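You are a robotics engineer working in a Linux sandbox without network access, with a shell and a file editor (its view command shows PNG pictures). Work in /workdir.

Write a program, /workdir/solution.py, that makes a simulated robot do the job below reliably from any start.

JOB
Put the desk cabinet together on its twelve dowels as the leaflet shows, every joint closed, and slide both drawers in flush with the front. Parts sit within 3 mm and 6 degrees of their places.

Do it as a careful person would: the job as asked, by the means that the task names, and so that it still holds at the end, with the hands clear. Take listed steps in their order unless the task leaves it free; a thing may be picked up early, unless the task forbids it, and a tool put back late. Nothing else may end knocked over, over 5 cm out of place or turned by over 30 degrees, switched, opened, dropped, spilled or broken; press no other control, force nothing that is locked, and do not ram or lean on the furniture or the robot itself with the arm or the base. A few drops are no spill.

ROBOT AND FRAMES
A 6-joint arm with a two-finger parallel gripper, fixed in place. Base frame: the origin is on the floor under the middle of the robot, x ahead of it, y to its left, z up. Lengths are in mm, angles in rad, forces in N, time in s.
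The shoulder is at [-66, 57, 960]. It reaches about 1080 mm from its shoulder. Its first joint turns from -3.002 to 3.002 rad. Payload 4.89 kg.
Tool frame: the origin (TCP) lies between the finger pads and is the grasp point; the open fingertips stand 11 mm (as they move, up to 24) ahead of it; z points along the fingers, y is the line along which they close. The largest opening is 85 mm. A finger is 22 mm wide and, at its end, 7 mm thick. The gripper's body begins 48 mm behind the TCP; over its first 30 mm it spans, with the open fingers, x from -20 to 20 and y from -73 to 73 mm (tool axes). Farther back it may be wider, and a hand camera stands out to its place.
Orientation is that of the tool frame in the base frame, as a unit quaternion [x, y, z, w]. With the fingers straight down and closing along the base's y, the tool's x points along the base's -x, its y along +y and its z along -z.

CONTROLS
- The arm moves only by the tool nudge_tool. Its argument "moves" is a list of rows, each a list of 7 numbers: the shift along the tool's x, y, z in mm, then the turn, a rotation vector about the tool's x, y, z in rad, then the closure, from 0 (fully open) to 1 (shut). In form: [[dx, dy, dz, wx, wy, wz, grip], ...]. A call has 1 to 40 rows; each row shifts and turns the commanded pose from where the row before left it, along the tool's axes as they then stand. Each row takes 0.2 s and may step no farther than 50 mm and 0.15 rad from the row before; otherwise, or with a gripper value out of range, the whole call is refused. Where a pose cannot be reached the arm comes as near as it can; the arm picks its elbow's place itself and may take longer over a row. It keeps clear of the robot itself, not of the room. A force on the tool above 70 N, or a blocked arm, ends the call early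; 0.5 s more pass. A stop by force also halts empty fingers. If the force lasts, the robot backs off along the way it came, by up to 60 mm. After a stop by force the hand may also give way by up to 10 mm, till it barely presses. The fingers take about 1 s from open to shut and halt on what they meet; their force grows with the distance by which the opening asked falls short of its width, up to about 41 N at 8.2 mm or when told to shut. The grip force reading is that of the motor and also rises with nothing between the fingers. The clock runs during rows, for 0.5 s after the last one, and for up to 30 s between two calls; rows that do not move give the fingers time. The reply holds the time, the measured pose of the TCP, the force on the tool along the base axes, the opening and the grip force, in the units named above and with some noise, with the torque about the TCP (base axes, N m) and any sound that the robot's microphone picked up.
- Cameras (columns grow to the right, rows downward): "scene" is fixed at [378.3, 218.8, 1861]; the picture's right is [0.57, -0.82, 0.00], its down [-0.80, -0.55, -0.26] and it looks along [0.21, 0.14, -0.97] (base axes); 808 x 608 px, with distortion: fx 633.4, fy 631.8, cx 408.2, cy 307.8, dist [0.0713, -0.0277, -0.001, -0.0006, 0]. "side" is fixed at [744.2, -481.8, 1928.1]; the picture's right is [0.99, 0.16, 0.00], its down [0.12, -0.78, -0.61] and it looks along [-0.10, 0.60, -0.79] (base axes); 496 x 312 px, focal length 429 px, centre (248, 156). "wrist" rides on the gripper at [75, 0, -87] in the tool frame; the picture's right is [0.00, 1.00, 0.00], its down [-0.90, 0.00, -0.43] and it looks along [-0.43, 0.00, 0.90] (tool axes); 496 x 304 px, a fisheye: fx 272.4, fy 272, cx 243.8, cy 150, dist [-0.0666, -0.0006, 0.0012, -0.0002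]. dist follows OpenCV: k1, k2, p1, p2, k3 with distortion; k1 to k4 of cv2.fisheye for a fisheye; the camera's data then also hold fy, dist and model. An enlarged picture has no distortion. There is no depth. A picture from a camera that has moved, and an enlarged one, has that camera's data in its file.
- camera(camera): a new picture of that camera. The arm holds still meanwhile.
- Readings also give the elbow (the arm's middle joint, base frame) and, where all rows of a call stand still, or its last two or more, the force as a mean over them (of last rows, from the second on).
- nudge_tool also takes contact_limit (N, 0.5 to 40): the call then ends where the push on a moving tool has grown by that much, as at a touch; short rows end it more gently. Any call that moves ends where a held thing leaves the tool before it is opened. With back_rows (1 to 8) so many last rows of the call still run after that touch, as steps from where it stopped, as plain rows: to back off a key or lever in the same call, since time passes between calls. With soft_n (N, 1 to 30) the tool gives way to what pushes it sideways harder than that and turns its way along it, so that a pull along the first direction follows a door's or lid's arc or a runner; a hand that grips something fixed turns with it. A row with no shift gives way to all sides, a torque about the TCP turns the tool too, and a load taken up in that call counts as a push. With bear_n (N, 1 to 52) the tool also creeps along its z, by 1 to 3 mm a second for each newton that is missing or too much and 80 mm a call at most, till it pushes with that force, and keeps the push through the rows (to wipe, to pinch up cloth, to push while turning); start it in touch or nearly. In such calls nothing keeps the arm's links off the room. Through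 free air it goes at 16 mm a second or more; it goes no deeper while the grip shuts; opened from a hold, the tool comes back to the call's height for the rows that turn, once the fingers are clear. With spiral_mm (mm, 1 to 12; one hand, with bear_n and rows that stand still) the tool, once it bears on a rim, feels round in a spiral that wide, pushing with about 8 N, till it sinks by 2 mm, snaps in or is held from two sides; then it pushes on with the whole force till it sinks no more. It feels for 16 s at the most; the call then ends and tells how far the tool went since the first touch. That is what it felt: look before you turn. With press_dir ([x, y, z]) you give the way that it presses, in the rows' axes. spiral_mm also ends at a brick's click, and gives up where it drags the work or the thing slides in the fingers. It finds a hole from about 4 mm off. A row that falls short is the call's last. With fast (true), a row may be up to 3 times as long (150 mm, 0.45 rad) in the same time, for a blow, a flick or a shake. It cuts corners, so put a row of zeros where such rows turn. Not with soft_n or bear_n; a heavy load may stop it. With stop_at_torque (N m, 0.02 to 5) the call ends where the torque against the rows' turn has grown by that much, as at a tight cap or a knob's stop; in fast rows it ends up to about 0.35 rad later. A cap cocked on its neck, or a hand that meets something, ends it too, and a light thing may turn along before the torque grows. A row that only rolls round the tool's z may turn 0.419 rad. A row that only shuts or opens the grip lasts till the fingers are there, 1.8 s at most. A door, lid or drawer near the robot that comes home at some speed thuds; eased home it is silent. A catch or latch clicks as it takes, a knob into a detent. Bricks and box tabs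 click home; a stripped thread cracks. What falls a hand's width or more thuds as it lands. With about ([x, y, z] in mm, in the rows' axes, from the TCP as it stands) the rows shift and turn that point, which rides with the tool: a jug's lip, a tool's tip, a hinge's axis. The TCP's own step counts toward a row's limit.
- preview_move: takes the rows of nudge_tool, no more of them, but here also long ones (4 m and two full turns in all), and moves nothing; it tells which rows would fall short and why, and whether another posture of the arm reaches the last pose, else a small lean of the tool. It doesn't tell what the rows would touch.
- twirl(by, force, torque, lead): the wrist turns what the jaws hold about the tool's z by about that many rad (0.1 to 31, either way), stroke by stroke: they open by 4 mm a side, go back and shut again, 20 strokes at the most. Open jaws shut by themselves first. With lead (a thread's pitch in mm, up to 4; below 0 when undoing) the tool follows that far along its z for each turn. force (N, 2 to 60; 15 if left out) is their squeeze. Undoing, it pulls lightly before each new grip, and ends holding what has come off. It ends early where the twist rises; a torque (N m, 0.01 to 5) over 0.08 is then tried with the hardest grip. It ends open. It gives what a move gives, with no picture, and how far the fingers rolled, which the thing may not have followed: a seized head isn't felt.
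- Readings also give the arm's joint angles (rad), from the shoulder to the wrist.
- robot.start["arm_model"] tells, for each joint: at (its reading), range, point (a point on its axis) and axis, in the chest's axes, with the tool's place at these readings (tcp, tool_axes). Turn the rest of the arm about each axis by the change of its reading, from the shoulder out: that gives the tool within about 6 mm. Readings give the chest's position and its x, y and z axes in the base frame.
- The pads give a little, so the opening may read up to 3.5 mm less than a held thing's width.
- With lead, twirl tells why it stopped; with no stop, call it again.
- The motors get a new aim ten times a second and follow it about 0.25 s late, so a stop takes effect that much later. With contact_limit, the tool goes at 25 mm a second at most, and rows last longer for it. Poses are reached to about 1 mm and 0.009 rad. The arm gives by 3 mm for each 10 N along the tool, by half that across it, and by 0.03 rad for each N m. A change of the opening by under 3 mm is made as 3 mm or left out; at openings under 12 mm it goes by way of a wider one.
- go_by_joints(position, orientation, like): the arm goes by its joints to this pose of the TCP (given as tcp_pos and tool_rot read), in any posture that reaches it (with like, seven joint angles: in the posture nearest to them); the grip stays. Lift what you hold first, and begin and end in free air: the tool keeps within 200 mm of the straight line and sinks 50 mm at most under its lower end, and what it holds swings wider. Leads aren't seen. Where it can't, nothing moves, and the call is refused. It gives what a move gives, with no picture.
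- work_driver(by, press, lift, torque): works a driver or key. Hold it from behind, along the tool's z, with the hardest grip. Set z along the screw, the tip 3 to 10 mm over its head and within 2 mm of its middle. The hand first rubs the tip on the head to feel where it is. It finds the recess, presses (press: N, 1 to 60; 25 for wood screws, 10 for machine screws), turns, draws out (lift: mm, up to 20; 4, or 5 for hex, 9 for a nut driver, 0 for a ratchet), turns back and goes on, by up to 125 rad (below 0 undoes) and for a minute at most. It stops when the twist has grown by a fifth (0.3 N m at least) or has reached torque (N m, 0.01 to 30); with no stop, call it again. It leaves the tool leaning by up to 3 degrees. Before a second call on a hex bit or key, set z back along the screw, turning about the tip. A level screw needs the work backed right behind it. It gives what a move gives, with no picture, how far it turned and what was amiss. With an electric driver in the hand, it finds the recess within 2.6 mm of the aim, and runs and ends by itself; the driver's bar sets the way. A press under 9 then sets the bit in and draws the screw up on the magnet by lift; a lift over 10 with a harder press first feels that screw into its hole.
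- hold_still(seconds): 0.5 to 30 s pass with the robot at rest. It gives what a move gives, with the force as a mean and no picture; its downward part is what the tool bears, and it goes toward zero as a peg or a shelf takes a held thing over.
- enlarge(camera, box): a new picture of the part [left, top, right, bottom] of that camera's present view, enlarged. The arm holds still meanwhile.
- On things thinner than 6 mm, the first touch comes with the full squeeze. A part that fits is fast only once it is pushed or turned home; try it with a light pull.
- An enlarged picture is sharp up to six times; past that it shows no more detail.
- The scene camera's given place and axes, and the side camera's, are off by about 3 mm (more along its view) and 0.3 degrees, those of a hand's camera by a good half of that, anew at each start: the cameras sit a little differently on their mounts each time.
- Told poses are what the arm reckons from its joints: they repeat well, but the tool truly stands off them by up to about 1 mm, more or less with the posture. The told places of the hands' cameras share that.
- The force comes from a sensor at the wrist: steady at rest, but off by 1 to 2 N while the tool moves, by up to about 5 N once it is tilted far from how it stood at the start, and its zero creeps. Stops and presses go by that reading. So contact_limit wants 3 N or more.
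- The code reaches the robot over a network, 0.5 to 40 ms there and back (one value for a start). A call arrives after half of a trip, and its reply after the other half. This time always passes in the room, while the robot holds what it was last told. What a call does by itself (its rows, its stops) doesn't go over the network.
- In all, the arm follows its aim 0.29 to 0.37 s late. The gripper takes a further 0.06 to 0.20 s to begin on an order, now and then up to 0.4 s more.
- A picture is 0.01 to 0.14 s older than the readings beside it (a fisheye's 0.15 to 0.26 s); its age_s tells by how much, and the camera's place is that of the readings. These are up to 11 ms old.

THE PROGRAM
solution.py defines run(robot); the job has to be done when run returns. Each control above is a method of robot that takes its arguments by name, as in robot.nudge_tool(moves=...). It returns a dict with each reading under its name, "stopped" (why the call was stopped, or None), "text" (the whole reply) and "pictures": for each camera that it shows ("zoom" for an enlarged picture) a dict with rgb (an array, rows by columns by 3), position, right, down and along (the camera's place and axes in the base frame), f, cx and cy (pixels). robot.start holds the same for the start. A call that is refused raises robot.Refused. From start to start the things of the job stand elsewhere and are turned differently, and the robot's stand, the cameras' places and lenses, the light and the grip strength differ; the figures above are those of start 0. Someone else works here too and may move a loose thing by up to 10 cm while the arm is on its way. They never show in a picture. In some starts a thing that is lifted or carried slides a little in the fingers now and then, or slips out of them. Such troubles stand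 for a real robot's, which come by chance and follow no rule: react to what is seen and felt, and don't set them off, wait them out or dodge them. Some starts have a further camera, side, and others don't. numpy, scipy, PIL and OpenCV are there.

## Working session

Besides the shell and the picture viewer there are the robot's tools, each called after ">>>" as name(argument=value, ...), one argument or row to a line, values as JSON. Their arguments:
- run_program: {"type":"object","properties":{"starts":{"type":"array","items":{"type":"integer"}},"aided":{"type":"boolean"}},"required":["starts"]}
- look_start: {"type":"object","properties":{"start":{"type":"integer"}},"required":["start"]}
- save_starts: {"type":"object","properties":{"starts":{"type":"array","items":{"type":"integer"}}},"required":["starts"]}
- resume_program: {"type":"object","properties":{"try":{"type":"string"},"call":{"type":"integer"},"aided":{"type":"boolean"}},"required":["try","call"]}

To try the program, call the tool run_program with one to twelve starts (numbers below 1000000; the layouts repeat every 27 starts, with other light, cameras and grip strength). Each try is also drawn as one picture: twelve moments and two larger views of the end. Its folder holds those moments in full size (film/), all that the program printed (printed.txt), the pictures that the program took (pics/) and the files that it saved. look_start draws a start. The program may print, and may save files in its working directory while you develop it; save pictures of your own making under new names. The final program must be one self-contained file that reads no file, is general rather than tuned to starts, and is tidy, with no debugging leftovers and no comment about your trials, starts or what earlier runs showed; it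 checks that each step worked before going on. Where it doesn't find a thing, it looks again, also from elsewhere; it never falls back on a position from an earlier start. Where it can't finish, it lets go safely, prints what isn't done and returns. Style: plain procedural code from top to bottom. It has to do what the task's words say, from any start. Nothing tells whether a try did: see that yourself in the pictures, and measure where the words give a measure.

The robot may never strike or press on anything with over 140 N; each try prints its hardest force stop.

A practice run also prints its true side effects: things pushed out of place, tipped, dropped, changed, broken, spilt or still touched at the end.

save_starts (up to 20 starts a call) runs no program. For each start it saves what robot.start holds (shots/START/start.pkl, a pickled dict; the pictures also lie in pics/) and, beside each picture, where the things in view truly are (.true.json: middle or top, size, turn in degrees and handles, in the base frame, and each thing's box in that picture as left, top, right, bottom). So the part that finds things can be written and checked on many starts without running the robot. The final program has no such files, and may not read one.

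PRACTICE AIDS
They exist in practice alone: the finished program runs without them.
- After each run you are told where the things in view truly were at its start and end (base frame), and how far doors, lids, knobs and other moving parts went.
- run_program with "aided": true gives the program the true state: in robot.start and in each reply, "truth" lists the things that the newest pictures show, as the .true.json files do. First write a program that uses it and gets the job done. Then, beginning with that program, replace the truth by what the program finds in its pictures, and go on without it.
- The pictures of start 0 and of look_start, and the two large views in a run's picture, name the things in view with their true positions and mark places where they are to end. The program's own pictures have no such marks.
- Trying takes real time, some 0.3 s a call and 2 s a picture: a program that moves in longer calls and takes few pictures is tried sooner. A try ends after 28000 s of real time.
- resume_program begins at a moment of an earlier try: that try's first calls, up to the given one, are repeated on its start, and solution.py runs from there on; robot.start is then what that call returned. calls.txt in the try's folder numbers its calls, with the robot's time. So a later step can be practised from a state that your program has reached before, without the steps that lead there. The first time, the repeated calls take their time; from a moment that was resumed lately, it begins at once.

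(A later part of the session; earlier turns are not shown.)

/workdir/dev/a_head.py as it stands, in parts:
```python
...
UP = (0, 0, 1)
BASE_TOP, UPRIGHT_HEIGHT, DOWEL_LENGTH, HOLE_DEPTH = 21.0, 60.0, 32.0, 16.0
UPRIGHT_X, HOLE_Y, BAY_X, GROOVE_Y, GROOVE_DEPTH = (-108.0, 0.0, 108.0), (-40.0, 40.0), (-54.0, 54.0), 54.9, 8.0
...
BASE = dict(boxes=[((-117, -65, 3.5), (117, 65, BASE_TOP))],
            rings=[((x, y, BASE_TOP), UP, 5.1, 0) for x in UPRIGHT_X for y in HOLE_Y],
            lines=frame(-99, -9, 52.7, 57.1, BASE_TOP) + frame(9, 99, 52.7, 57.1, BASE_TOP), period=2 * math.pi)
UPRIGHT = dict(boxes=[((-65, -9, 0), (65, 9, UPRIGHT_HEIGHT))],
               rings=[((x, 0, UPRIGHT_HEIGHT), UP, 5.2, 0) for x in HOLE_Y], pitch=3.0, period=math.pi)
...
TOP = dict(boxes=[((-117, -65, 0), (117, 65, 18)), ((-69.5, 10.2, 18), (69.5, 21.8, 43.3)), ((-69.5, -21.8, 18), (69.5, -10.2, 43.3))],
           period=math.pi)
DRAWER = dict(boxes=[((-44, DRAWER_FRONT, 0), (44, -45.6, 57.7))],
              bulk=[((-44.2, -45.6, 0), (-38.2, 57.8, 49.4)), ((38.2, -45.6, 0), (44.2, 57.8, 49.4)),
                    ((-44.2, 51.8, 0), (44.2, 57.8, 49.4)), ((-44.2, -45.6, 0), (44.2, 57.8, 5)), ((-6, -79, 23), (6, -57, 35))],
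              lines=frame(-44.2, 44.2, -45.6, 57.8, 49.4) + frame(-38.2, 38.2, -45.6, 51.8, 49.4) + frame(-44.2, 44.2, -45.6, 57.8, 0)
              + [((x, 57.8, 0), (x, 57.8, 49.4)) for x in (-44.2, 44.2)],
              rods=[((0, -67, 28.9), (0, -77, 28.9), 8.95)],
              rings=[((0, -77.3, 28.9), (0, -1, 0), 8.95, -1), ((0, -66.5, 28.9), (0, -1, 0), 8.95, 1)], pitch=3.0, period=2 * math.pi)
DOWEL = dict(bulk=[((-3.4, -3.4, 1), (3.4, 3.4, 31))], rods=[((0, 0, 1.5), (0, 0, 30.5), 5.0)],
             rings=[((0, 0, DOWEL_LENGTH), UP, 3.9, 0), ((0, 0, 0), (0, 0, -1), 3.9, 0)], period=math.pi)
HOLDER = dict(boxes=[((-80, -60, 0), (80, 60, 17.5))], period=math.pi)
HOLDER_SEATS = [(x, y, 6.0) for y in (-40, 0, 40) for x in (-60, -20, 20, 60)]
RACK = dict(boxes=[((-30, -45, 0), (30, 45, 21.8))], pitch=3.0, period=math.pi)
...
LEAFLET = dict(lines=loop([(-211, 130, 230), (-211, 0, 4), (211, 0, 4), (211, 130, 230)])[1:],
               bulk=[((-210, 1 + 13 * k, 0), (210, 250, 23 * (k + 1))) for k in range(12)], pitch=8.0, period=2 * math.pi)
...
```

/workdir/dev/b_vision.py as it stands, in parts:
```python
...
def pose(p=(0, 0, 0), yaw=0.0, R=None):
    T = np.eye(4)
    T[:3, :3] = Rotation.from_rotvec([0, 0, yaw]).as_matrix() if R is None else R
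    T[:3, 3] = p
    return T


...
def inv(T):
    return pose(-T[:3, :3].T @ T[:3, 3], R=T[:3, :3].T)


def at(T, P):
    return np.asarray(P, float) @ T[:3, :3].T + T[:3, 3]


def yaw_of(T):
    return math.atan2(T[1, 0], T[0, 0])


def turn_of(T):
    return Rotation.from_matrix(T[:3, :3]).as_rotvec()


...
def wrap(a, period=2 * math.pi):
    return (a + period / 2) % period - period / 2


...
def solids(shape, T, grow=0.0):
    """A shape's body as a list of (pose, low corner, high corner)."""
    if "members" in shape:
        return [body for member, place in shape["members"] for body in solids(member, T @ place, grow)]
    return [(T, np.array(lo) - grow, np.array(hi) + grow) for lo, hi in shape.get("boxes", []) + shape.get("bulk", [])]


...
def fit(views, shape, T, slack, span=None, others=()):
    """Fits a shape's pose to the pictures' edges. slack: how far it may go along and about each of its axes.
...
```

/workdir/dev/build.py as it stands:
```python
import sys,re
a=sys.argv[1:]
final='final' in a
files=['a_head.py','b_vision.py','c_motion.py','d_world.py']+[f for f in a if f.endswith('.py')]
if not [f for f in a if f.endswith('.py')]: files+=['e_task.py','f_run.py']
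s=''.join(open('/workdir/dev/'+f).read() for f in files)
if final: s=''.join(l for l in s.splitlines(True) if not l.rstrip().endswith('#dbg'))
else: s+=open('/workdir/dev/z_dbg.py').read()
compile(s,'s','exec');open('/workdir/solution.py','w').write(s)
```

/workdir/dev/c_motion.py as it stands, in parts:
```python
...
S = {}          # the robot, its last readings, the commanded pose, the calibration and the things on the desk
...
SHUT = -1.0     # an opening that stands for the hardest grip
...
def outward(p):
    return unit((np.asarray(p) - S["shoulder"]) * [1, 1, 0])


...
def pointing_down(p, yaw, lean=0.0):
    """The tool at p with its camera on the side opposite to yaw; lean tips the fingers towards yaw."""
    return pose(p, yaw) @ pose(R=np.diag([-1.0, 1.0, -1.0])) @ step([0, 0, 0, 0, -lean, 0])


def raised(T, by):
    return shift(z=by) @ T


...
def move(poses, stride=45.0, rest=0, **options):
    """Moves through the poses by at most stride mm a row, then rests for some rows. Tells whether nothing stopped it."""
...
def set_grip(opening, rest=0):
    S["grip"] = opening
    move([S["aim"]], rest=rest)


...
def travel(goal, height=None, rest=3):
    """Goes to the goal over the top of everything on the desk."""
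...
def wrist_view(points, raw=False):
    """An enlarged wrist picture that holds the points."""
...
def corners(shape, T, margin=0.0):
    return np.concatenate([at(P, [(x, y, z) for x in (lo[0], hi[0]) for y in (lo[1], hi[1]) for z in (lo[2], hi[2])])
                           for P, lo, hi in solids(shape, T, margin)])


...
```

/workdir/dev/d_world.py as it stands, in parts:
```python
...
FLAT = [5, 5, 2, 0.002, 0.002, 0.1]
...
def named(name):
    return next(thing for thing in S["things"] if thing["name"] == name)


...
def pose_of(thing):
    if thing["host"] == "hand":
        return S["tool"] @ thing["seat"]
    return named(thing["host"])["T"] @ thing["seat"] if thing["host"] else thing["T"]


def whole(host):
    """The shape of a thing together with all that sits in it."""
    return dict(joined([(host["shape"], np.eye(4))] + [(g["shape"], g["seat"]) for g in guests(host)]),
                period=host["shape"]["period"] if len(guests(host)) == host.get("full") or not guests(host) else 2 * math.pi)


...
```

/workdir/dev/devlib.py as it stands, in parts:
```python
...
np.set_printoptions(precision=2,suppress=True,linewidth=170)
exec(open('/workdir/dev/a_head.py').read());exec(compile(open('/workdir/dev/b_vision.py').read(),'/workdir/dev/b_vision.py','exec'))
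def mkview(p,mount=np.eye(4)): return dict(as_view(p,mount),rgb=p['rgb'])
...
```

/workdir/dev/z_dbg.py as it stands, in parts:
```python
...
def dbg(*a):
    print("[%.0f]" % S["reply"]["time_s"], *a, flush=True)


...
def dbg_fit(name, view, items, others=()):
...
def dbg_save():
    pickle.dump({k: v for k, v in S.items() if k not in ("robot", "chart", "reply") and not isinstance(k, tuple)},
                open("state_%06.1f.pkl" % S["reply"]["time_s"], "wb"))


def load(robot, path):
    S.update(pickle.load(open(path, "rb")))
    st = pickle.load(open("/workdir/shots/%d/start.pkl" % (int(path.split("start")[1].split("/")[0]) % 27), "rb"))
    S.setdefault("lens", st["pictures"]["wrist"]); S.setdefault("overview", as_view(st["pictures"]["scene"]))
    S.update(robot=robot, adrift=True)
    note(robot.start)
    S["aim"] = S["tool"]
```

>>> resume_program(
  try="012_start2",
  call=154,
)

```text
start 2: the program crashed; ended at 409 s after 100 calls; force stops 0; side effects: none; picture: runs/013_start2/film.png
truly, at the start (base frame, mm): cabinet base middle [704.0, 285.0, 750.0], turned 23.0 degrees; beech dowel middle [442.0, 408.0, 762.0], turned -50.0 degrees; beech dowel middle [468.0, 377.0, 762.0], turned -50.0 degrees; beech dowel middle [494.0, 346.0, 762.0], turned -50.0 degrees; beech dowel middle [520.0, 316.0, 762.0], turned -50.0 degrees; beech dowel middle [473.0, 433.0, 762.0], turned -50.0 degrees; beech dowel middle [499.0, 403.0, 762.0], turned -50.0 degrees; beech dowel middle [525.0, 372.0, 762.0], turned -50.0 degrees; beech dowel middle [550.0, 341.0, 762.0], turned -50.0 degrees; beech dowel middle [504.0, 459.0, 762.0], turned -50.0 degrees; beech dowel middle [529.0, 428.0, 762.0], turned -50.0 degrees; beech dowel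 middle [555.0, 398.0, 762.0], turned -50.0 degrees; beech dowel middle [581.0, 367.0, 762.0], turned -50.0 degrees; cabinet upright middle [756.0, 110.0, 770.0], turned 160.0 degrees; cabinet upright middle [851.0, 30.0, 770.0], turned 154.0 degrees; cabinet upright middle [1077.0, -98.0, 770.0], turned -45.0 degrees
truly, at the end (base frame, mm): cabinet base middle [704.0, 286.0, 750.0], turned 23.0 degrees; beech dowel middle [621.0, 206.0, 764.0], turned -52.0 degrees; beech dowel middle [590.0, 279.0, 764.0], turned -52.0 degrees; beech dowel middle [721.0, 249.0, 764.0], turned -49.0 degrees; beech dowel middle [689.0, 322.0, 764.0], turned -45.0 degrees; beech dowel middle [820.0, 292.0, 764.0], turned -54.0 degrees; beech dowel middle [788.0, 365.0, 764.0], turned -50.0 degrees; beech dowel middle [525.0, 372.0, 762.0], turned -50.0 degrees; beech dowel middle [550.0, 341.0, 762.0], turned -50.0 degrees; beech dowel middle [504.0, 459.0, 762.0], turned -50.0 degrees; beech dowel middle [529.0, 428.0, 762.0], turned -50.0 degrees; beech dowel middle [555.0, 398.0, 762.0], turned -50.0 degrees; beech dowel middle [581.0, 367.0, 762.0], turned -50.0 degrees; cabinet upright middle [758.0, 95.0, 770.0], turned 159.0 degrees; cabinet upright middle [851.0, 30.0, 770.0], turned 154.0 degrees; cabinet upright middle [1077.0, -98.0, 770.0], turned -45.0 degrees
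 F [ 1.2 -0.1 11.6] M [-0.01, -0.17, 0.04] rot [ 1.04 -8.18 -1.86]
[373]     [ -0.77  -0.43 -12.95] aim [ -2.15  -1.21 -21.98] F [-2.1 -0.4 16.6] M [-0.03, 0.0, 0.04] rot [ 2.18 -5.59  0.01]
[375]     [ -0.67  -0.73 -14.55] aim [ -2.65  -1.4  -24.38] F [-0.5  1.2 18.2] M [-0.01, -0.02, 0.04] rot [ 3.63 -9.32  0.01]
[376]    relaxed [ -0.27  -0.43 -14.55] [-1.7 -2.1  1.8]
[385]      mv {'contact_limit': 4} p [788.1 364.7 804.2] F [-0.3 -0.1  1.2] M [0.01, -0.02, 0.02] w 0.0 stopped in row 10: the force on the tool changed by as much as was asked; the commanded pose now lies on the row's line, as far along as the tool got
[386]     [ 0.24 -0.13 19.3 ] aim [-0.36 -0.18 14.8 ] F [-1.3 -0.2  8.7] M [-0.02, 0.09, 0.02] rot [-0.57 -6.3  -0.29]
[388]     [ 0.14 -0.23 19.2 ] aim [-0.94 -0.36 10.  ] F [ 0.1 -1.  15.8] M [-0.04, 0.03, 0.04] rot [ -1.59 -10.65  -0.29]
[389]     [ 0.44 -0.03 18.8 ] aim [-1.34 -0.67  5.2 ] F [-2.9 -2.1 24.6] M [-0.1, 0.02, 0.01] rot [ 1.84 -7.79 -0.29]
[390]     [ 0.34 -0.13 18.7 ] aim [-2.19 -1.21  0.4 ] F [-2.5 -1.9 33.9] M [0.01, 0.11, 0.02] rot [  4.71 -11.22  -0.29]
[392]     [ 0.14 -0.33 18.7 ] aim [-2.95 -1.7  -4.4 ] F [-2.9 -0.8 40.8] M [-0.04, 0.08, 0.01] rot [  8.04 -16.6   -0.29]
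[393]     [ 0.04 -0.43 18.6 ] aim [-3.8  -2.02 -9.2 ] F [-3.2  0.  49.4] M [-0.05, 0.11, 0.01] rot [  8.5  -18.55  -0.29]
[395]    relaxed [ 0.34 -0.03 19.2 ] [-0.6  0.6  2.3]
[401] upright [756.46 110.31 740.06] 0.9707491343155094
[404]      mv {'contact_limit': 5} p [756.6 110.4 797.3] F [-0.5  0.6  1.4] M [-0.1, -0.03, 0.04] w 45.2 
[406] gripped 18.0 [-0.5  0.3  1.8] 31.8 [ 0.14  0.09 -0.66]
[408] weight [-0.4  0.3 -0.6] [-0.04, -0.04, 0.03]
[409]      mv {} p [754.1 127.5 914.4] F [-0.9  0.1  1. ] M [-0.01, -0.09, 0.03] w 0.0 stopped in row 6: the held thing left the tool; the commanded pose is now the measured one
Traceback (most recent call last):
  File "solution.py", line 865, in run
    travel(raised(H, 40) @ inv(up["seat"]))
    ~~~~~~^^^^^^^^^^^^^^^^^^^^^^^^^^^^^^^^^
  File "solution.py", line 610, in travel
    raise Trouble("the arm was stopped on its way: " + S["reply"]["stopped"])
<run_path>.Trouble: the arm was stopped on its way: stopped in row 6: the held thing left the tool; the commanded pose is now the measured one
```

```bash
cd /workdir; cut -c1-190 runs/013_start2/printed.txt | grep -v "mv {"
```

```text
[265]     [ 0.11 -0.04 20.75] aim [-0.37 -0.14 16.15] F [-2.9 -0.7 10. ] M [-0.04, -0.01, 0.03] rot [-1.97 -0.36  2.16]
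[267]     [ 0.01 -0.14 20.65] aim [-1.25 -0.36 11.35] F [-3.3  0.4 17.7] M [-0.04, -0.04, 0.03] rot [-1.25 -4.29  2.16]
[268]     [-0.29 -0.24 20.65] aim [-2.16 -0.49  6.55] F [-2.2 -0.7 27.1] M [-0.02, -0.07, 0.03] rot [ -0.18 -10.19   2.16]
[270]     [-0.59 -0.44 18.85] aim [-2.91 -0.78  1.75] F [-3.9 -0.9 33.4] M [-0.01, 0.0, 0.02] rot [ -0.18 -10.19   2.16]
[271]     [-0.79 -0.44 18.85] aim [-3.88 -1.03 -3.05] F [-3.6 -2.  43.3] M [0.02, -0.02, 0.02] rot [  0.89 -16.09   2.16]
[272]     [-0.89 -0.44 18.75] aim [-4.79 -1.48 -7.75] F [-3.3 -0.7 51.2] M [0.01, -0.02, 0.01] rot [  1.97 -21.99   2.16]
[274]     [-0.99 -0.44 18.75] aim [-5.38 -1.6  -9.25] F [-1.6  0.9 54.9] M [0.03, -0.07, 0.02] rot [  4.65 -25.57   2.16]
[276]    relaxed [-0.29 -0.34 19.25] [0.8 0.  0.8]
[284]     [-0.37 -0.19 21.15] aim [-0.36 -0.18 16.55] F [-2.8 -1.   9.9] M [-0.17, 0.01, 0.04] rot [-3.89 -0.94 -0.73]
[285]     [-0.47 -0.29 21.05] aim [-1.2  -0.5  11.75] F [-3.1 -0.4 17.8] M [-0.12, 0.0, 0.02] rot [ 1.41 -5.83 -0.73]
[286]     [-0.27  0.11 20.55] aim [-2.09 -0.74  6.95] F [-2.4 -1.2 26.7] M [-0.16, -0.09, 0.03] rot [  0.87 -12.14  -0.73]
[288]     [-0.77 -0.19 18.65] aim [-2.81 -1.1   2.15] F [-3.9 -2.5 34. ] M [-0.1, 0.06, 0.02] rot [  0.87 -12.14  -0.73]
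[290]    relaxed [-0.37 -0.09 19.35] [-0.2 -1.1  1.9]
[299] gripped 10.0 [-0.6  0.3  0.6] 31.2 [ 0.13 -0.05 -0.36]
[305] base [704.27 285.23 739.91] 23.52321210824731 0.8249931024441263
[308]     [0.13 0.5  0.77] aim [-0.21 -0.1  -0.36] F [-0.2  0.8  3.4] M [-0.07, 0.09, 0.03] rot [1.84 0.78 0.  ]
[309]     [-0.07  0.4   0.77] aim [-0.41 -0.04 -2.76] F [0.4 1.5 7.3] M [0.01, 0.01, 0.03] rot [ 4.19 -4.74  0.01]
[310]     [0.13 0.4  0.27] aim [-0.55  0.1  -5.16] F [-2.6 -0.3 10.7] M [-0.01, 0.04, 0.02] rot [ 0.78 -1.84  0.  ]
[311]     [-0.17  0.2  -0.13] aim [-1.11 -0.06 -7.56] F [-2.1  0.8 14.7] M [0.01, -0.01, 0.01] rot [ 2.35 -5.52  0.01]
[312]     [-0.17  0.3  -2.03] aim [-1.6   0.   -9.96] F [-1.1 -0.2 14.1] M [-0.01, -0.04, 0.01] rot [ 0.51 -6.3   0.  ]
[314]     [-0.47  0.2  -3.33] aim [ -1.94  -0.08 -12.36] F [ 0.5  0.6 14.9] M [0.0, -0.06, 0.02] rot [  2.86 -11.82   0.01]
[315]     [-0.47  0.4  -5.63] aim [ -2.08  -0.08 -14.76] F [ 1.2  0.6 14. ] M [0.01, -0.01, 0.03] rot [  2.86 -11.82   0.01]
[316]     [-0.57  0.5  -7.03] aim [ -2.07  -0.09 -17.16] F [ 0.8  0.4 18.3] M [-0.01, 0.05, 0.03] rot [  2.86 -11.82   0.01]
[317]     [-0.67  0.3  -9.03] aim [ -2.21  -0.09 -19.56] F [ 0.2  0.3 17.6] M [0.01, -0.04, 0.02] rot [  2.86 -11.82   0.01]
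[318]     [ -0.67   0.2  -11.73] aim [ -2.34  -0.1  -21.97] F [ 0.   0.8 18.2] M [-0.06, -0.04, 0.02] rot [  2.86 -11.82   0.01]
[320]     [ -0.67   0.2  -14.03] aim [ -2.55  -0.03 -24.37] F [-0.2  0.3 18.7] M [0.0, -0.02, 0.03] rot [  2.86 -11.82   0.01]
[321]    relaxed [ -0.37   0.3  -14.03] [0.3 0.1 0.8]
[332]     [-0.14  0.07 19.82] aim [-0.37 -0.14 15.22] F [-2.5 -0.6  9.3] M [-0.07, -0.06, 0.02] rot [-1.24 -4.3  -2.08]
[333]     [-0.24  0.27 19.32] aim [-1.16 -0.34 10.42] F [-1.3  0.6 16.6] M [-0.05, -0.06, 0.02] rot [ 1.46 -7.87 -2.08]
[334]     [-0.44  0.17 19.22] aim [-1.79 -0.36  5.62] F [-0.7  0.  24.7] M [-0.08, -0.06, 0.03] rot [  0.22 -12.17  -2.08]
[336]     [-0.44  0.17 19.22] aim [-2.25 -0.54  0.82] F [-3.4 -0.9 34. ] M [-0.06, 0.0, 0.04] rot [  0.58 -14.14  -2.08]
[337]     [-0.54  0.07 19.12] aim [-3.22 -0.81 -3.98] F [-3.2 -0.3 40.6] M [-0.03, 0.05, 0.03] rot [  3.64 -19.67  -2.08]
[338]     [-0.74 -0.23 19.02] aim [-4.1  -1.04 -8.78] F [-2.1 -0.8 49.5] M [-0.13, 0.06, 0.04] rot [  2.41 -23.97  -2.08]
[340]     [-0.84 -0.63 19.12] aim [ -4.57  -1.22 -10.98] F [-3.1 -1.3 53. ] M [-0.09, 0.05, 0.04] rot [  2.77 -25.94  -2.08]
[341]     [-1.04 -0.93 19.02] aim [ -5.13  -1.43 -11.78] F [-3.6 -1.2 55.5] M [-0.16, 0.06, 0.03] rot [  2.77 -25.94  -2.08]
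[343]    relaxed [-0.14 -0.43 19.82] [ 0.1 -0.5  3. ]
[354] gripped 10.0 [-0.3  0.4  1. ] 32.2 [-0.26 -0.13  0.04]
[360] base [704.63 285.4  739.97] 23.51053346919871 0.8308523372014567
[362]     [ 0.13 -0.13 -0.85] aim [-0.25 -0.06 -0.37] F [ 0.4 -1.1  0.1] M [0.03, 0.0, 0.02] rot [ 0.   -0.   -1.86]
[364]     [ 0.13 -0.13 -0.95] aim [-0.39 -0.34 -2.77] F [-0.7 -1.4  3.4] M [0.01, 0.02, 0.02] rot [ 0.   -0.   -1.86]
[365]     [-0.87 -0.33 -4.65] aim [-0.68 -0.62 -5.17] F [-0.1  0.2  3.3] M [-0.14, -0.05, 0.04] rot [ 0.   -0.   -1.86]
[366]     [-0.57 -0.53 -5.75] aim [-0.89 -0.68 -7.57] F [-0.5 -0.5  3.9] M [-0.03, -0.06, 0.03] rot [0. 0. 0.]
[367]     [-0.67 -0.43 -6.65] aim [-1.17 -0.81 -9.97] F [0.1 0.3 6.9] M [-0.01, -0.07, 0.04] rot [ 1.45 -3.73  0.  ]
[368]     [-0.47 -0.53 -8.05] aim [ -1.38  -0.88 -12.38] F [-0.1  0.1  8.6] M [0.02, -0.02, 0.03] rot [ 1.45 -3.73  0.  ]
[370]     [-0.67 -0.23 -9.45] aim [ -1.59  -0.94 -14.78] F [ 0.   0.1 10.1] M [0.01, 0.06, 0.03] rot [ 2.18 -5.59  0.01]
[371]     [ -0.17  -0.43 -10.75] aim [ -1.8   -1.01 -17.18] F [-1.   0.  12.3] M [-0.04, 0.01, 0.05] rot [ 2.18 -5.59  0.01]
[372]     [ -0.87  -0.43 -12.85] aim [ -2.15  -1.06 -19.58] F [ 1.2 -0.1 11.6] M [-0.01, -0.17, 0.04] rot [ 1.04 -8.18 -1.86]
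[373]     [ -0.77  -0.43 -12.95] aim [ -2.15  -1.21 -21.98] F [-2.1 -0.4 16.6] M [-0.03, 0.0, 0.04] rot [ 2.18 -5.59  0.01]
[375]     [ -0.67  -0.73 -14.55] aim [ -2.65  -1.4  -24.38] F [-0.5  1.2 18.2] M [-0.01, -0.02, 0.04] rot [ 3.63 -9.32  0.01]
[376]    relaxed [ -0.27  -0.43 -14.55] [-1.7 -2.1  1.8]
[386]     [ 0.24 -0.13 19.3 ] aim [-0.36 -0.18 14.8 ] F [-1.3 -0.2  8.7] M [-0.02, 0.09, 0.02] rot [-0.57 -6.3  -0.29]
[388]     [ 0.14 -0.23 19.2 ] aim [-0.94 -0.36 10.  ] F [ 0.1 -1.  15.8] M [-0.04, 0.03, 0.04] rot [ -1.59 -10.65  -0.29]
[389]     [ 0.44 -0.03 18.8 ] aim [-1.34 -0.67  5.2 ] F [-2.9 -2.1 24.6] M [-0.1, 0.02, 0.01] rot [ 1.84 -7.79 -0.29]
[390]     [ 0.34 -0.13 18.7 ] aim [-2.19 -1.21  0.4 ] F [-2.5 -1.9 33.9] M [0.01, 0.11, 0.02] rot [  4.71 -11.22  -0.29]
[392]     [ 0.14 -0.33 18.7 ] aim [-2.95 -1.7  -4.4 ] F [-2.9 -0.8 40.8] M [-0.04, 0.08, 0.01] rot [  8.04 -16.6   -0.29]
[393]     [ 0.04 -0.43 18.6 ] aim [-3.8  -2.02 -9.2 ] F [-3.2  0.  49.4] M [-0.05, 0.11, 0.01] rot [  8.5  -18.55  -0.29]
[395]    relaxed [ 0.34 -0.03 19.2 ] [-0.6  0.6  2.3]
[401] upright [756.46 110.31 740.06] 0.9707491343155094
[406] gripped 18.0 [-0.5  0.3  1.8] 31.8 [ 0.14  0.09 -0.66]
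[408] weight [-0.4  0.3 -0.6] [-0.04, -0.04, 0.03]
Traceback (most recent call last):
  File "solution.py", line 865, in run
    travel(raised(H, 40) @ inv(up["seat"]))
    ~~~~~~^^^^^^^^^^^^^^^^^^^^^^^^^^^^^^^^^
  File "solution.py", line 610, in travel
    raise Trouble("the arm was stopped on its way: " + S["reply"]["stopped"])
<run_path>.Trouble: the arm was stopped on its way: stopped in row 6: the held thing left the tool; the commanded pose is now the measured one
```

```bash
cd /workdir
ls runs/013_start2 runs/013_start2/film; tail -5 runs/013_start2/calls.txt
```

```text
runs/013_start2:
calls.txt
f001_up.jpg
film
film.png
pics
printed.txt
solution.py
state_0396.4.pkl

runs/013_start2/film:
00_172s.png
01_182s.png
02_202s.png
03_213s.png
04_237s.png
05_250s.png
06_279s.png
07_295s.png
08_328s.png
09_349s.png
10_389s.png
11_409s.png
250 401.5 s nudge_tool
251 403.7 s nudge_tool
252 405.5 s nudge_tool
253 407.5 s nudge_tool
254 409.1 s nudge_tool
```

View /workdir/runs/013_start2/film.png

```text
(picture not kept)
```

```bash
cd /workdir; cat > dev/plan_draw.py <<'EOF'
import pickle, sys, numpy as np, cv2, math
exec(open('/workdir/dev/a_head.py').read()+open('/workdir/dev/b_vision.py').read())
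L=pickle.load(open('/workdir/dev/layouts.pkl','rb'))
print([n for n,T in L[0]])
K=0.42
def px(p): return (int((950-p[1])*K), int((1300-p[0])*K))
tiles=[]
for s in sorted(L):
    im=np.full((int(1000*K),int(1400*K),3),255,np.uint8)
    for r in (920,800): cv2.circle(im,px((60,0)),int(r*K),(200,200,200),1)
    for n,T in L[s]:
        sh={'leaf':LEAFLET,'top':TOP,'base':BASE,'draw':DRAWER,'hold':HOLDER,'dowe':HOLDER,'rack':RACK,'upri':UPRIGHT}[n[:4] if n[:4]!='top' else 'top']
        bs=sh.get('boxes',[])+sh.get('bulk',[])
        if sh is LEAFLET: bs=bs[:1]+bs[-1:]
        if sh is RACK: bs=bs+[((-44,y-2,0),(44,y+2,1)) for y in (-25,25)]
        col={'base':(0,0,255),'top':(120,120,120),'draw':(0,160,200)}.get(n[:4],(0,0,0))
        for lo,hi in bs:
            cv2.polylines(im,[np.array([px(p) for p in at(T,[(lo[0],lo[1],0),(hi[0],lo[1],0),(hi[0],hi[1],0),(lo[0],hi[1],0)])])],True,col,1,cv2.LINE_AA)
        if sh is BASE:
            cv2.polylines(im,[np.array([px(p) for p in at(T,[(-100,-65,0),(-100,-210,0),(100,-210,0),(100,-65,0)])])],False,(255,150,150),1,cv2.LINE_AA)
    cv2.putText(im,str(s),(5,20),0,0.7,(0,0,0),2); cv2.rectangle(im,(0,0),im.shape[1::-1],(0,0,0),1)
    tiles.append(im)
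tiles.append(tiles[0]*0+255)
cv2.imwrite('/workdir/pics/a.png',np.vstack([np.hstack(tiles[i:i+3]) for i in range(0,15,3)]))
EOF
python3 dev/plan_draw.py
```

```text
['leaf', 'top', 'base', 'drawer', 'drawer', 'holder', 'rack', 'up', 'up', 'up']Traceback (most recent call last):
  File "/workdir/dev/plan_draw.py", line 12, in <module>
    sh={'leaf':LEAFLET,'top':TOP,'base':BASE,'draw':DRAWER,'hold':HOLDER,'dowe':HOLDER,'rack':RACK,'upri':UPRIGHT}[n[:4] if n[:4]!='top' else 'top']
       ~~~~~~~~~~~~~~~~~~~~~~~~~~~~~~~~~~~~~~~~~~~~~~~~~~~~~~~~~~~~~~~~~~~~~~~~~~~~~~~~~~~~~~~~~~~~~~~~~~~~~~~~~~~^^^^^^^^^^^^^^^^^^^^^^^^^^^^^^^^^^
KeyError: 'up'
```

View /workdir/pics/a.png

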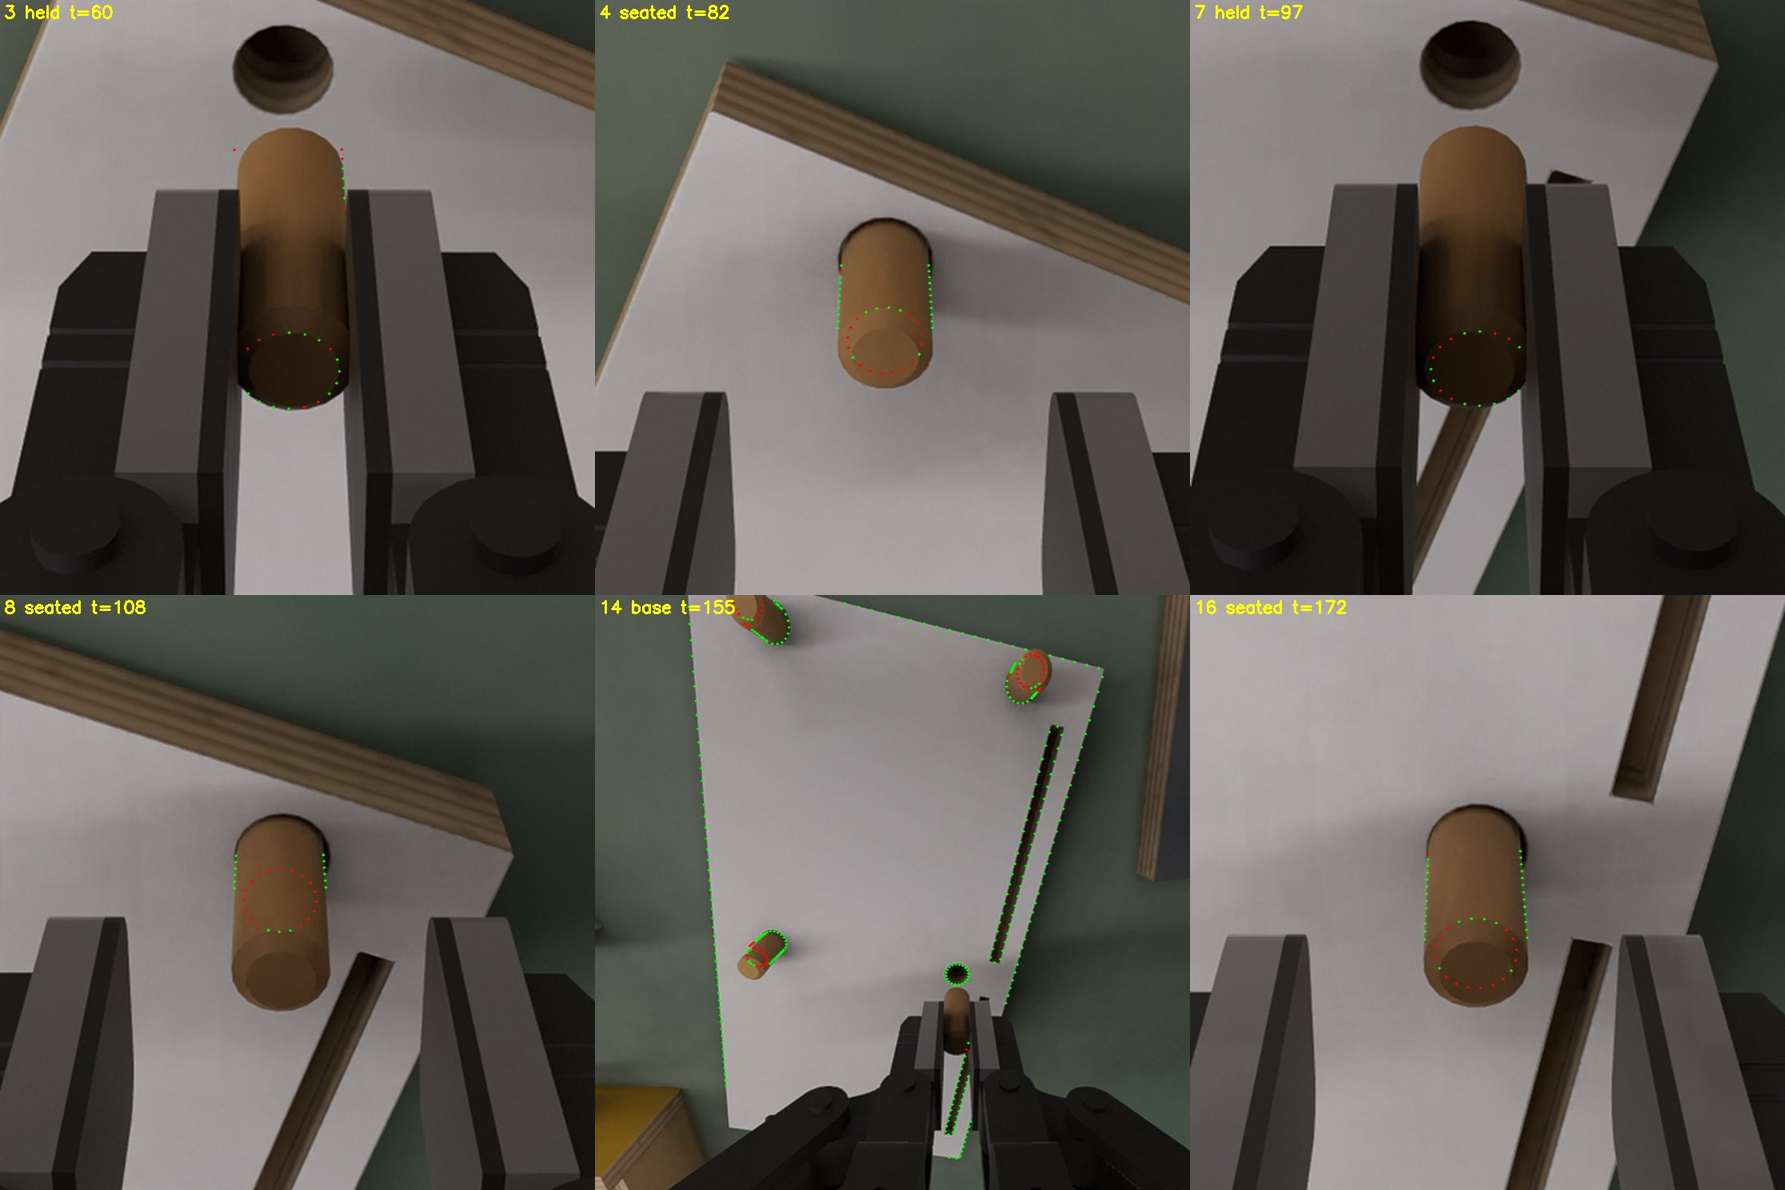

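```bash
cd /workdir; sed -i "s/'upri':UPRIGHT/'up':UPRIGHT/" dev/plan_draw.py && python3 dev/plan_draw.py && echo ok
```

```text
['leaf', 'top', 'base', 'drawer', 'drawer', 'holder', 'rack', 'up', 'up', 'up']
ok
```

View /workdir/pics/a.png

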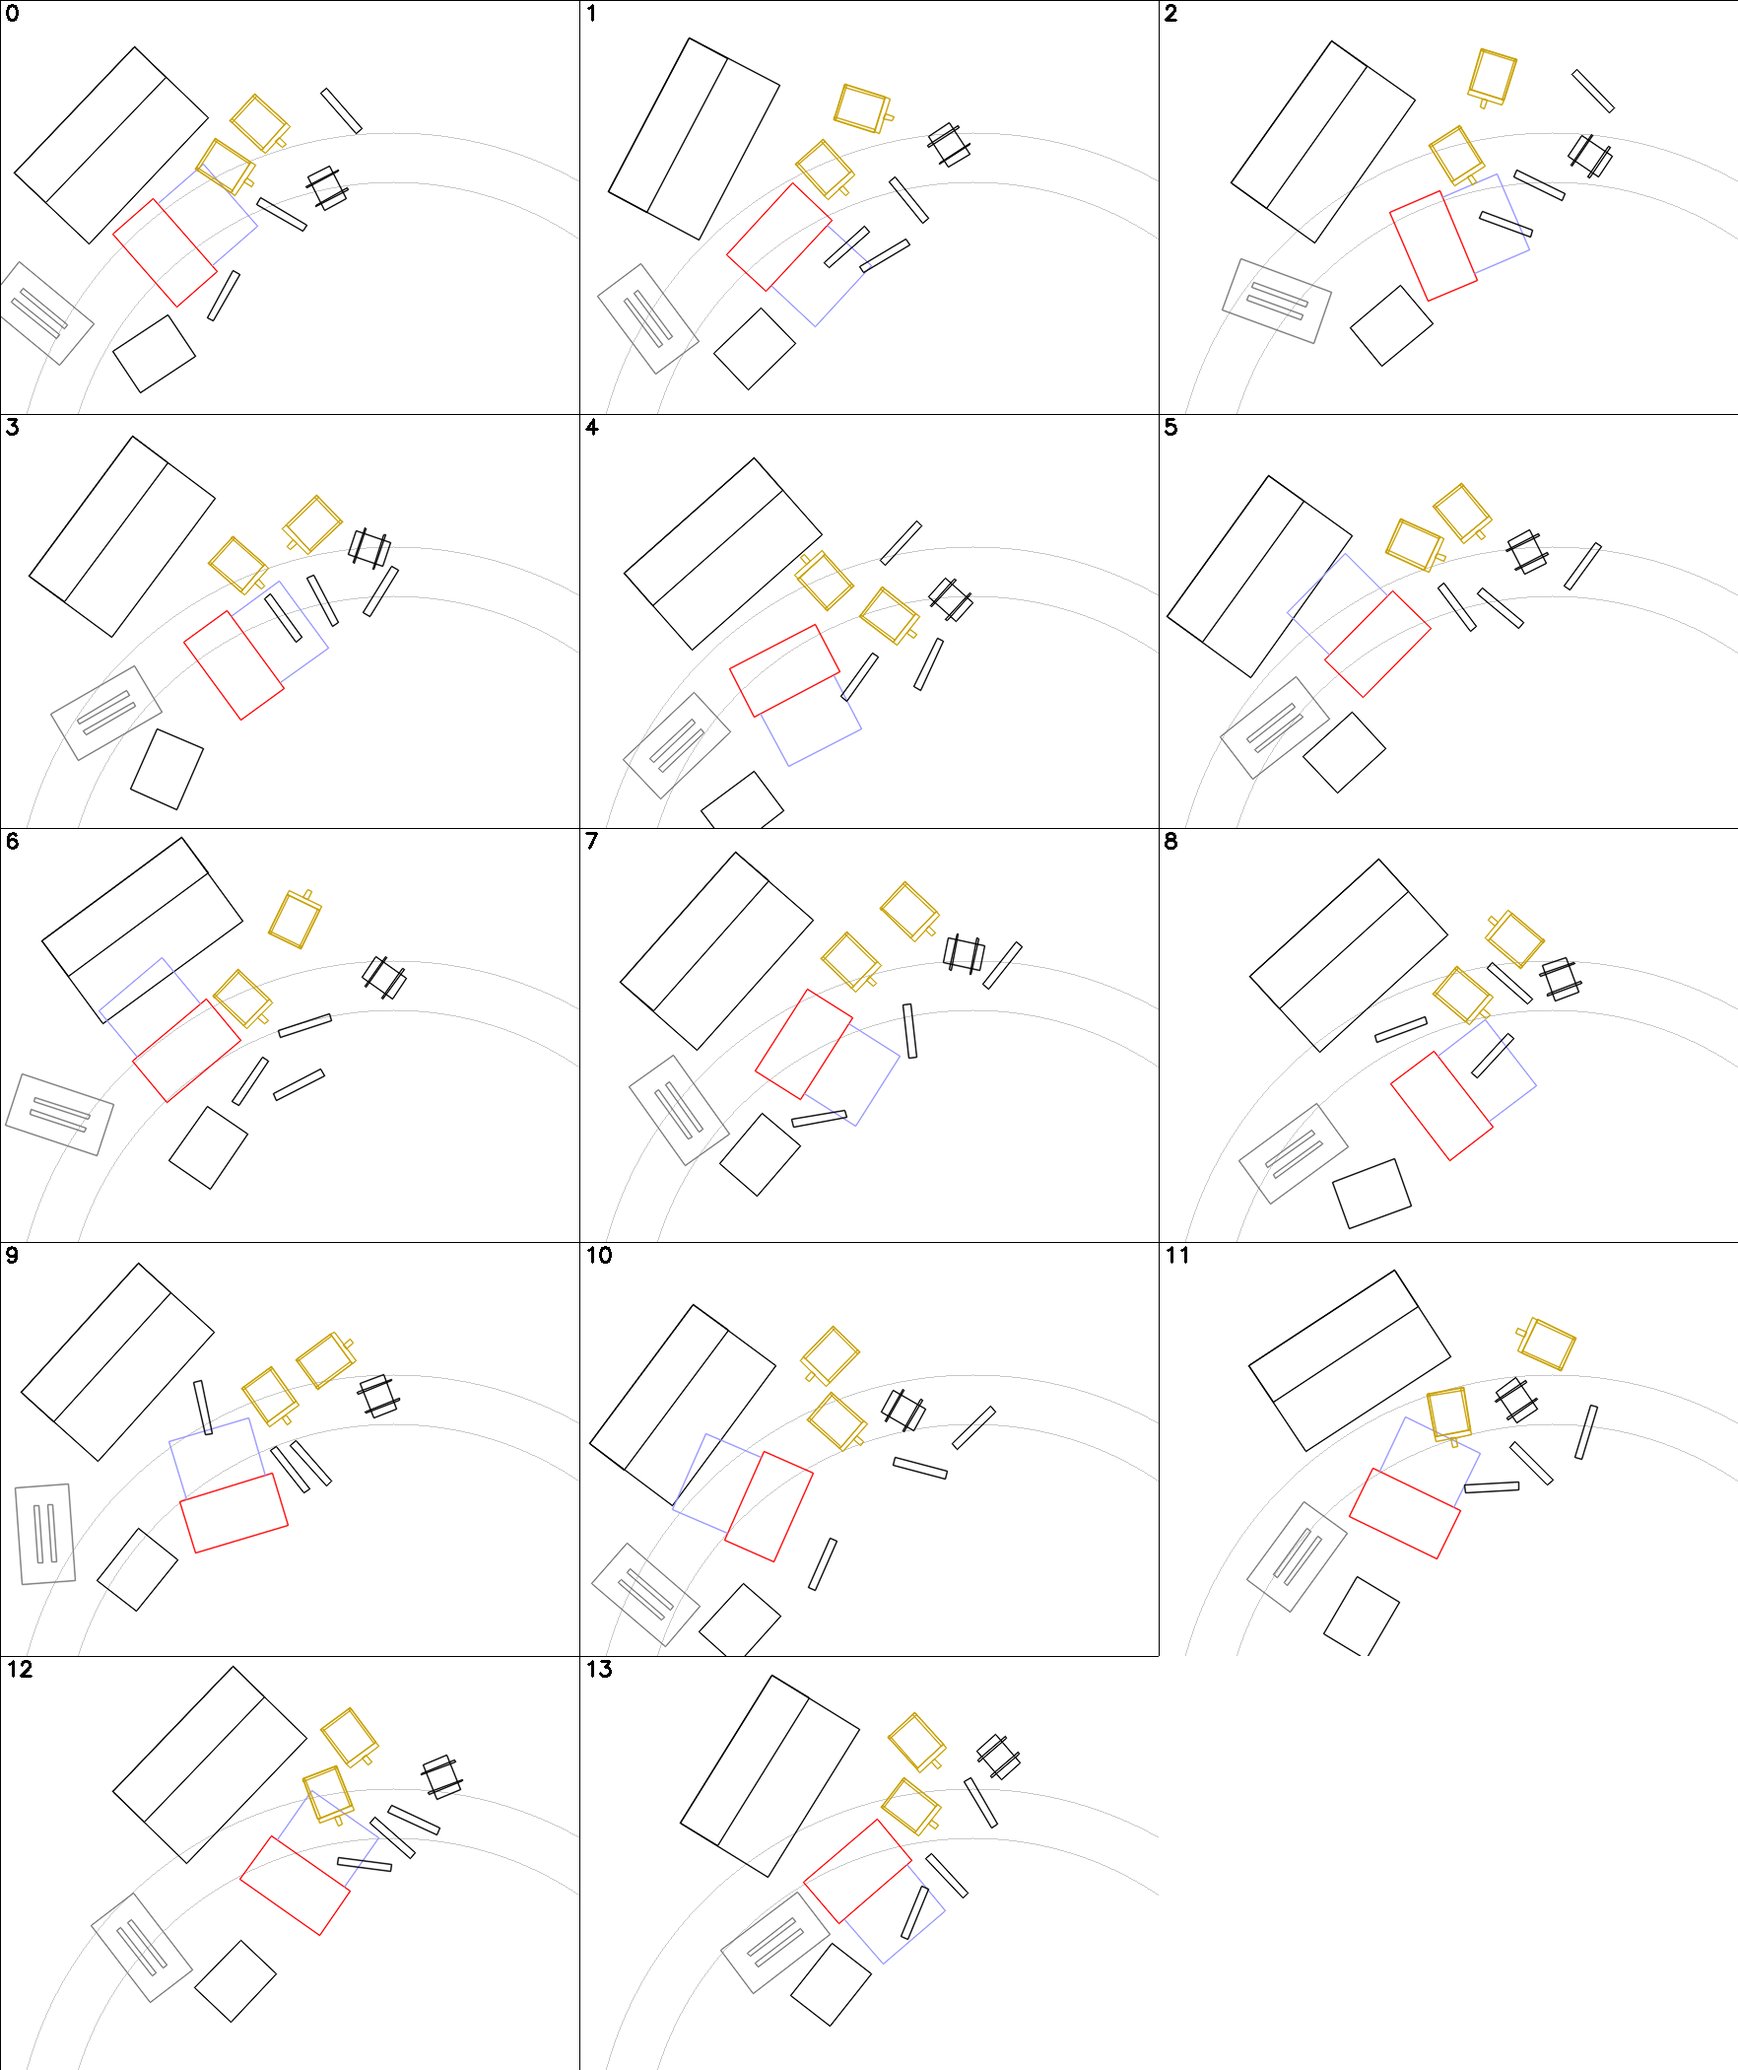

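```bash
cd /workdir; python3 - <<'EOF'
p='dev/a_head.py'; s=open(p).read()
old=s[s.index('DOWEL = dict('):s.index('HOLDER = dict(')]
new='''DOWEL = dict(bulk=[((-3.4, -3.4, 1), (3.4, 3.4, 31))], rods=[((0, 0, 1.6), (0, 0, 30.4), 5.0)],
             rings=[((0, 0, DOWEL_LENGTH), UP, 3.4, 0), ((0, 0, 0), (0, 0, -1), 3.4, 0),
                    ((0, 0, 30.4), UP, 5.0, -1), ((0, 0, 1.6), UP, 5.0, 1)], period=math.pi)
'''
s=s.replace(old,new).replace("21.0, 60.0, 32.0, 16.0","21.0, 60.0, 32.0, 13.0")
open(p,'w').write(s)
EOF
cat > dev/x4.py <<'EOF'


def push(E, top, goal, stepN=12, tries=14):
    tare = S["force"].copy()
    start = S["aim"]
    out = outward(E[:3, 3]); side = np.cross(UP, out)
    for k in range(tries):
        F = S["force"] - tare
        deeper = np.clip((top - F[2]) * 0.4, -2, stepN * 0.4)
        d = np.array([0.12 * F[0], 0.12 * F[1], -deeper]) - 0.07 * deeper * out
        before = S["tool"][2, 3]
        A = pose(d) @ S["aim"]
        over = S["tool"][2, 3] - A[2, 3]
        A[:3, :3] = Rotation.from_rotvec(side * 0.0009 * max(0, over - 1)).as_matrix() @ start[:3, :3]
        move([A], 4, rest=2)
        dbg("   ", S["tool"][:3, 3] - E[:3, 3], "aim", S["aim"][:3, 3] - E[:3, 3], "F", S["force"] - tare, "M", S["reply"]["moment"], "rot", turn_of(S["tool"] @ inv(E)) * 1000)
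        if S["tool"][2, 3] - E[2, 3] < goal or (F[2] > top - 4 and before - S["tool"][2, 3] < 0.15):
            break
    move([raised(start, S["tool"][2, 3] - start[2, 3])], 8, rest=2)
    dbg("   relaxed", S["tool"][:3, 3] - E[:3, 3], S["force"] - tare)


def run(robot):
    load(robot, "/workdir/runs/013_start2/state_0396.4.pkl")
    base, block = named("base"), named("dowel block")
    for t in S["things"]:
        if t["name"].startswith("dowel ") and t["name"] != "dowel block": t["shape"] = DOWEL
    up = named("upright 2")
    yaw = yaw_of(up["T"]); 
    if math.cos(yaw - math.atan2(*outward(up["T"][:3, 3])[1::-1])) < 0: yaw += math.pi
    S["grip"] = 45
    travel(raised(pointing_down(at(up["T"], (0, 0, 60)), yaw), 70))
    v = wrist_view(corners(UPRIGHT, up["T"], 25))
    up["T"], sc, _ = fit([v], UPRIGHT, up["T"], [5, 5, 0.01, 0.001, 0.001, 0.1], (20, 20, 0, 0, 0, .1)); dbg("upright", up["T"][:3, 3], sc); dbg_fit("up", v, [(UPRIGHT, up["T"])])
    yaw += wrap(yaw_of(up["T"]) - yaw, math.pi)
    P = pose(up["T"][:3, 3], yaw)
    G = pointing_down(at(P, (0, 0, 60 - 26 + 24)), yaw)
    move([raised(G, 30)]); move([G], 4, contact_limit=5)
    set_grip(SHUT, 2); dbg("gripped", S["opening"], S["force"], S["reply"]["grasp_force"], S["tool"][:3, 3] - G[:3, 3])
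    up.update(host="hand", seat=inv(G) @ P)
    move([raised(G, 30)], 8, rest=3); dbg("weight", S["force"], S["reply"]["moment"])
    H = base["T"] @ pose((0, 0, BASE_TOP), math.pi / 2)
    if math.cos(yaw_of(H) - 0.4) < 0: H = H @ pose(yaw=math.pi)
    travel(raised(H, 40) @ inv(up["seat"]), 130)
    v = wrist_view(corners(BASE, base["T"], 5))
    base["T"], sc, _ = fit([v], whole(base), base["T"], FLAT, (5, 5, 0, 0, 0, .02), solids(UPRIGHT, pose_of(up), 3)); dbg_fit("base", v, [(whole(base), base["T"])], solids(UPRIGHT, pose_of(up), 3))
    dbg("base", base["T"][:3, 3], math.degrees(yaw_of(base["T"])), sc)
    v = wrist_view(corners(UPRIGHT, pose_of(up), 8))
    T0 = v["tool"] @ up["seat"]
    T, sc, _ = fit([v], UPRIGHT, T0, [2, .5, 2, .005, .1, 0.005], (4, 0, 4, 0, .1, 0))
    dbg("in hand", (inv(T0) @ T)[:3, 3], turn_of(inv(T0) @ T) * 1000, sc); dbg_fit("held", v, [(UPRIGHT, T)])
    H2 = base["T"] @ pose((0, 0, BASE_TOP), math.pi / 2)
    H = H2 if math.cos(yaw_of(H2) - yaw_of(H)) > 0 else H2 @ pose(yaw=math.pi)
    E = H @ inv(up["seat"])
    move([raised(E, 21)], rest=2)
    push(E, 30, -0.5, stepN=8, tries=22)
    set_grip(45, 2)
    move([raised(E, 40)], 10, rest=2)
    up.update(host="base", seat=inv(base["T"]) @ H)
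    set_grip(SHUT)
    E2 = pointing_down(at(H, (0, 0, 60 + 24)), yaw_of(H))
    move([raised(E2, -2)], 2, contact_limit=4)
    S["aim"] = raised(E2, S["tool"][2, 3] - E2[2, 3]); S["adrift"] = False
    push(E2, 60, -0.8)
    S["grip"] = 45
    move([raised(E2, 60)], 20, rest=2)
    v = wrist_view(corners(BASE, base["T"], 5)); dbg_fit("end", v, [(whole(base), base["T"])])
    dbg_save()
    move([E], 10, rest=2); set_grip(SHUT, 2); dbg("grip", S["force"])
    for k in range(1, 6):
        A = pose(E[:3, 3] + k * np.array([0, -14, 0]), yaw=-0.14 * k) @ pose(R=E[:3, :3])
        move([A], 4, rest=2); dbg("drag", S["tool"][:3, 3] - A[:3, 3], turn_of(S["tool"] @ inv(A)) * 1000, S["force"], S["reply"]["moment"])
    set_grip(45, 2)
    move([raised(A, 80)], 20, rest=2)
    base["T"] = A @ inv(E) @ base["T"]
    v = wrist_view(corners(BASE, base["T"], 5))
    T, sc, _ = fit([v], whole(base), base["T"], FLAT, (10, 10, 0, 0, 0, .1)); dbg("after drag", (inv(base["T"]) @ T)[:3, 3], yaw_of(inv(base["T"]) @ T), sc)
    base["T"] = T; dbg_fit("dragged", v, [(whole(base), base["T"])]); dbg_save()
EOF
python3 dev/build.py x4.py
```

```text
(no output)
```

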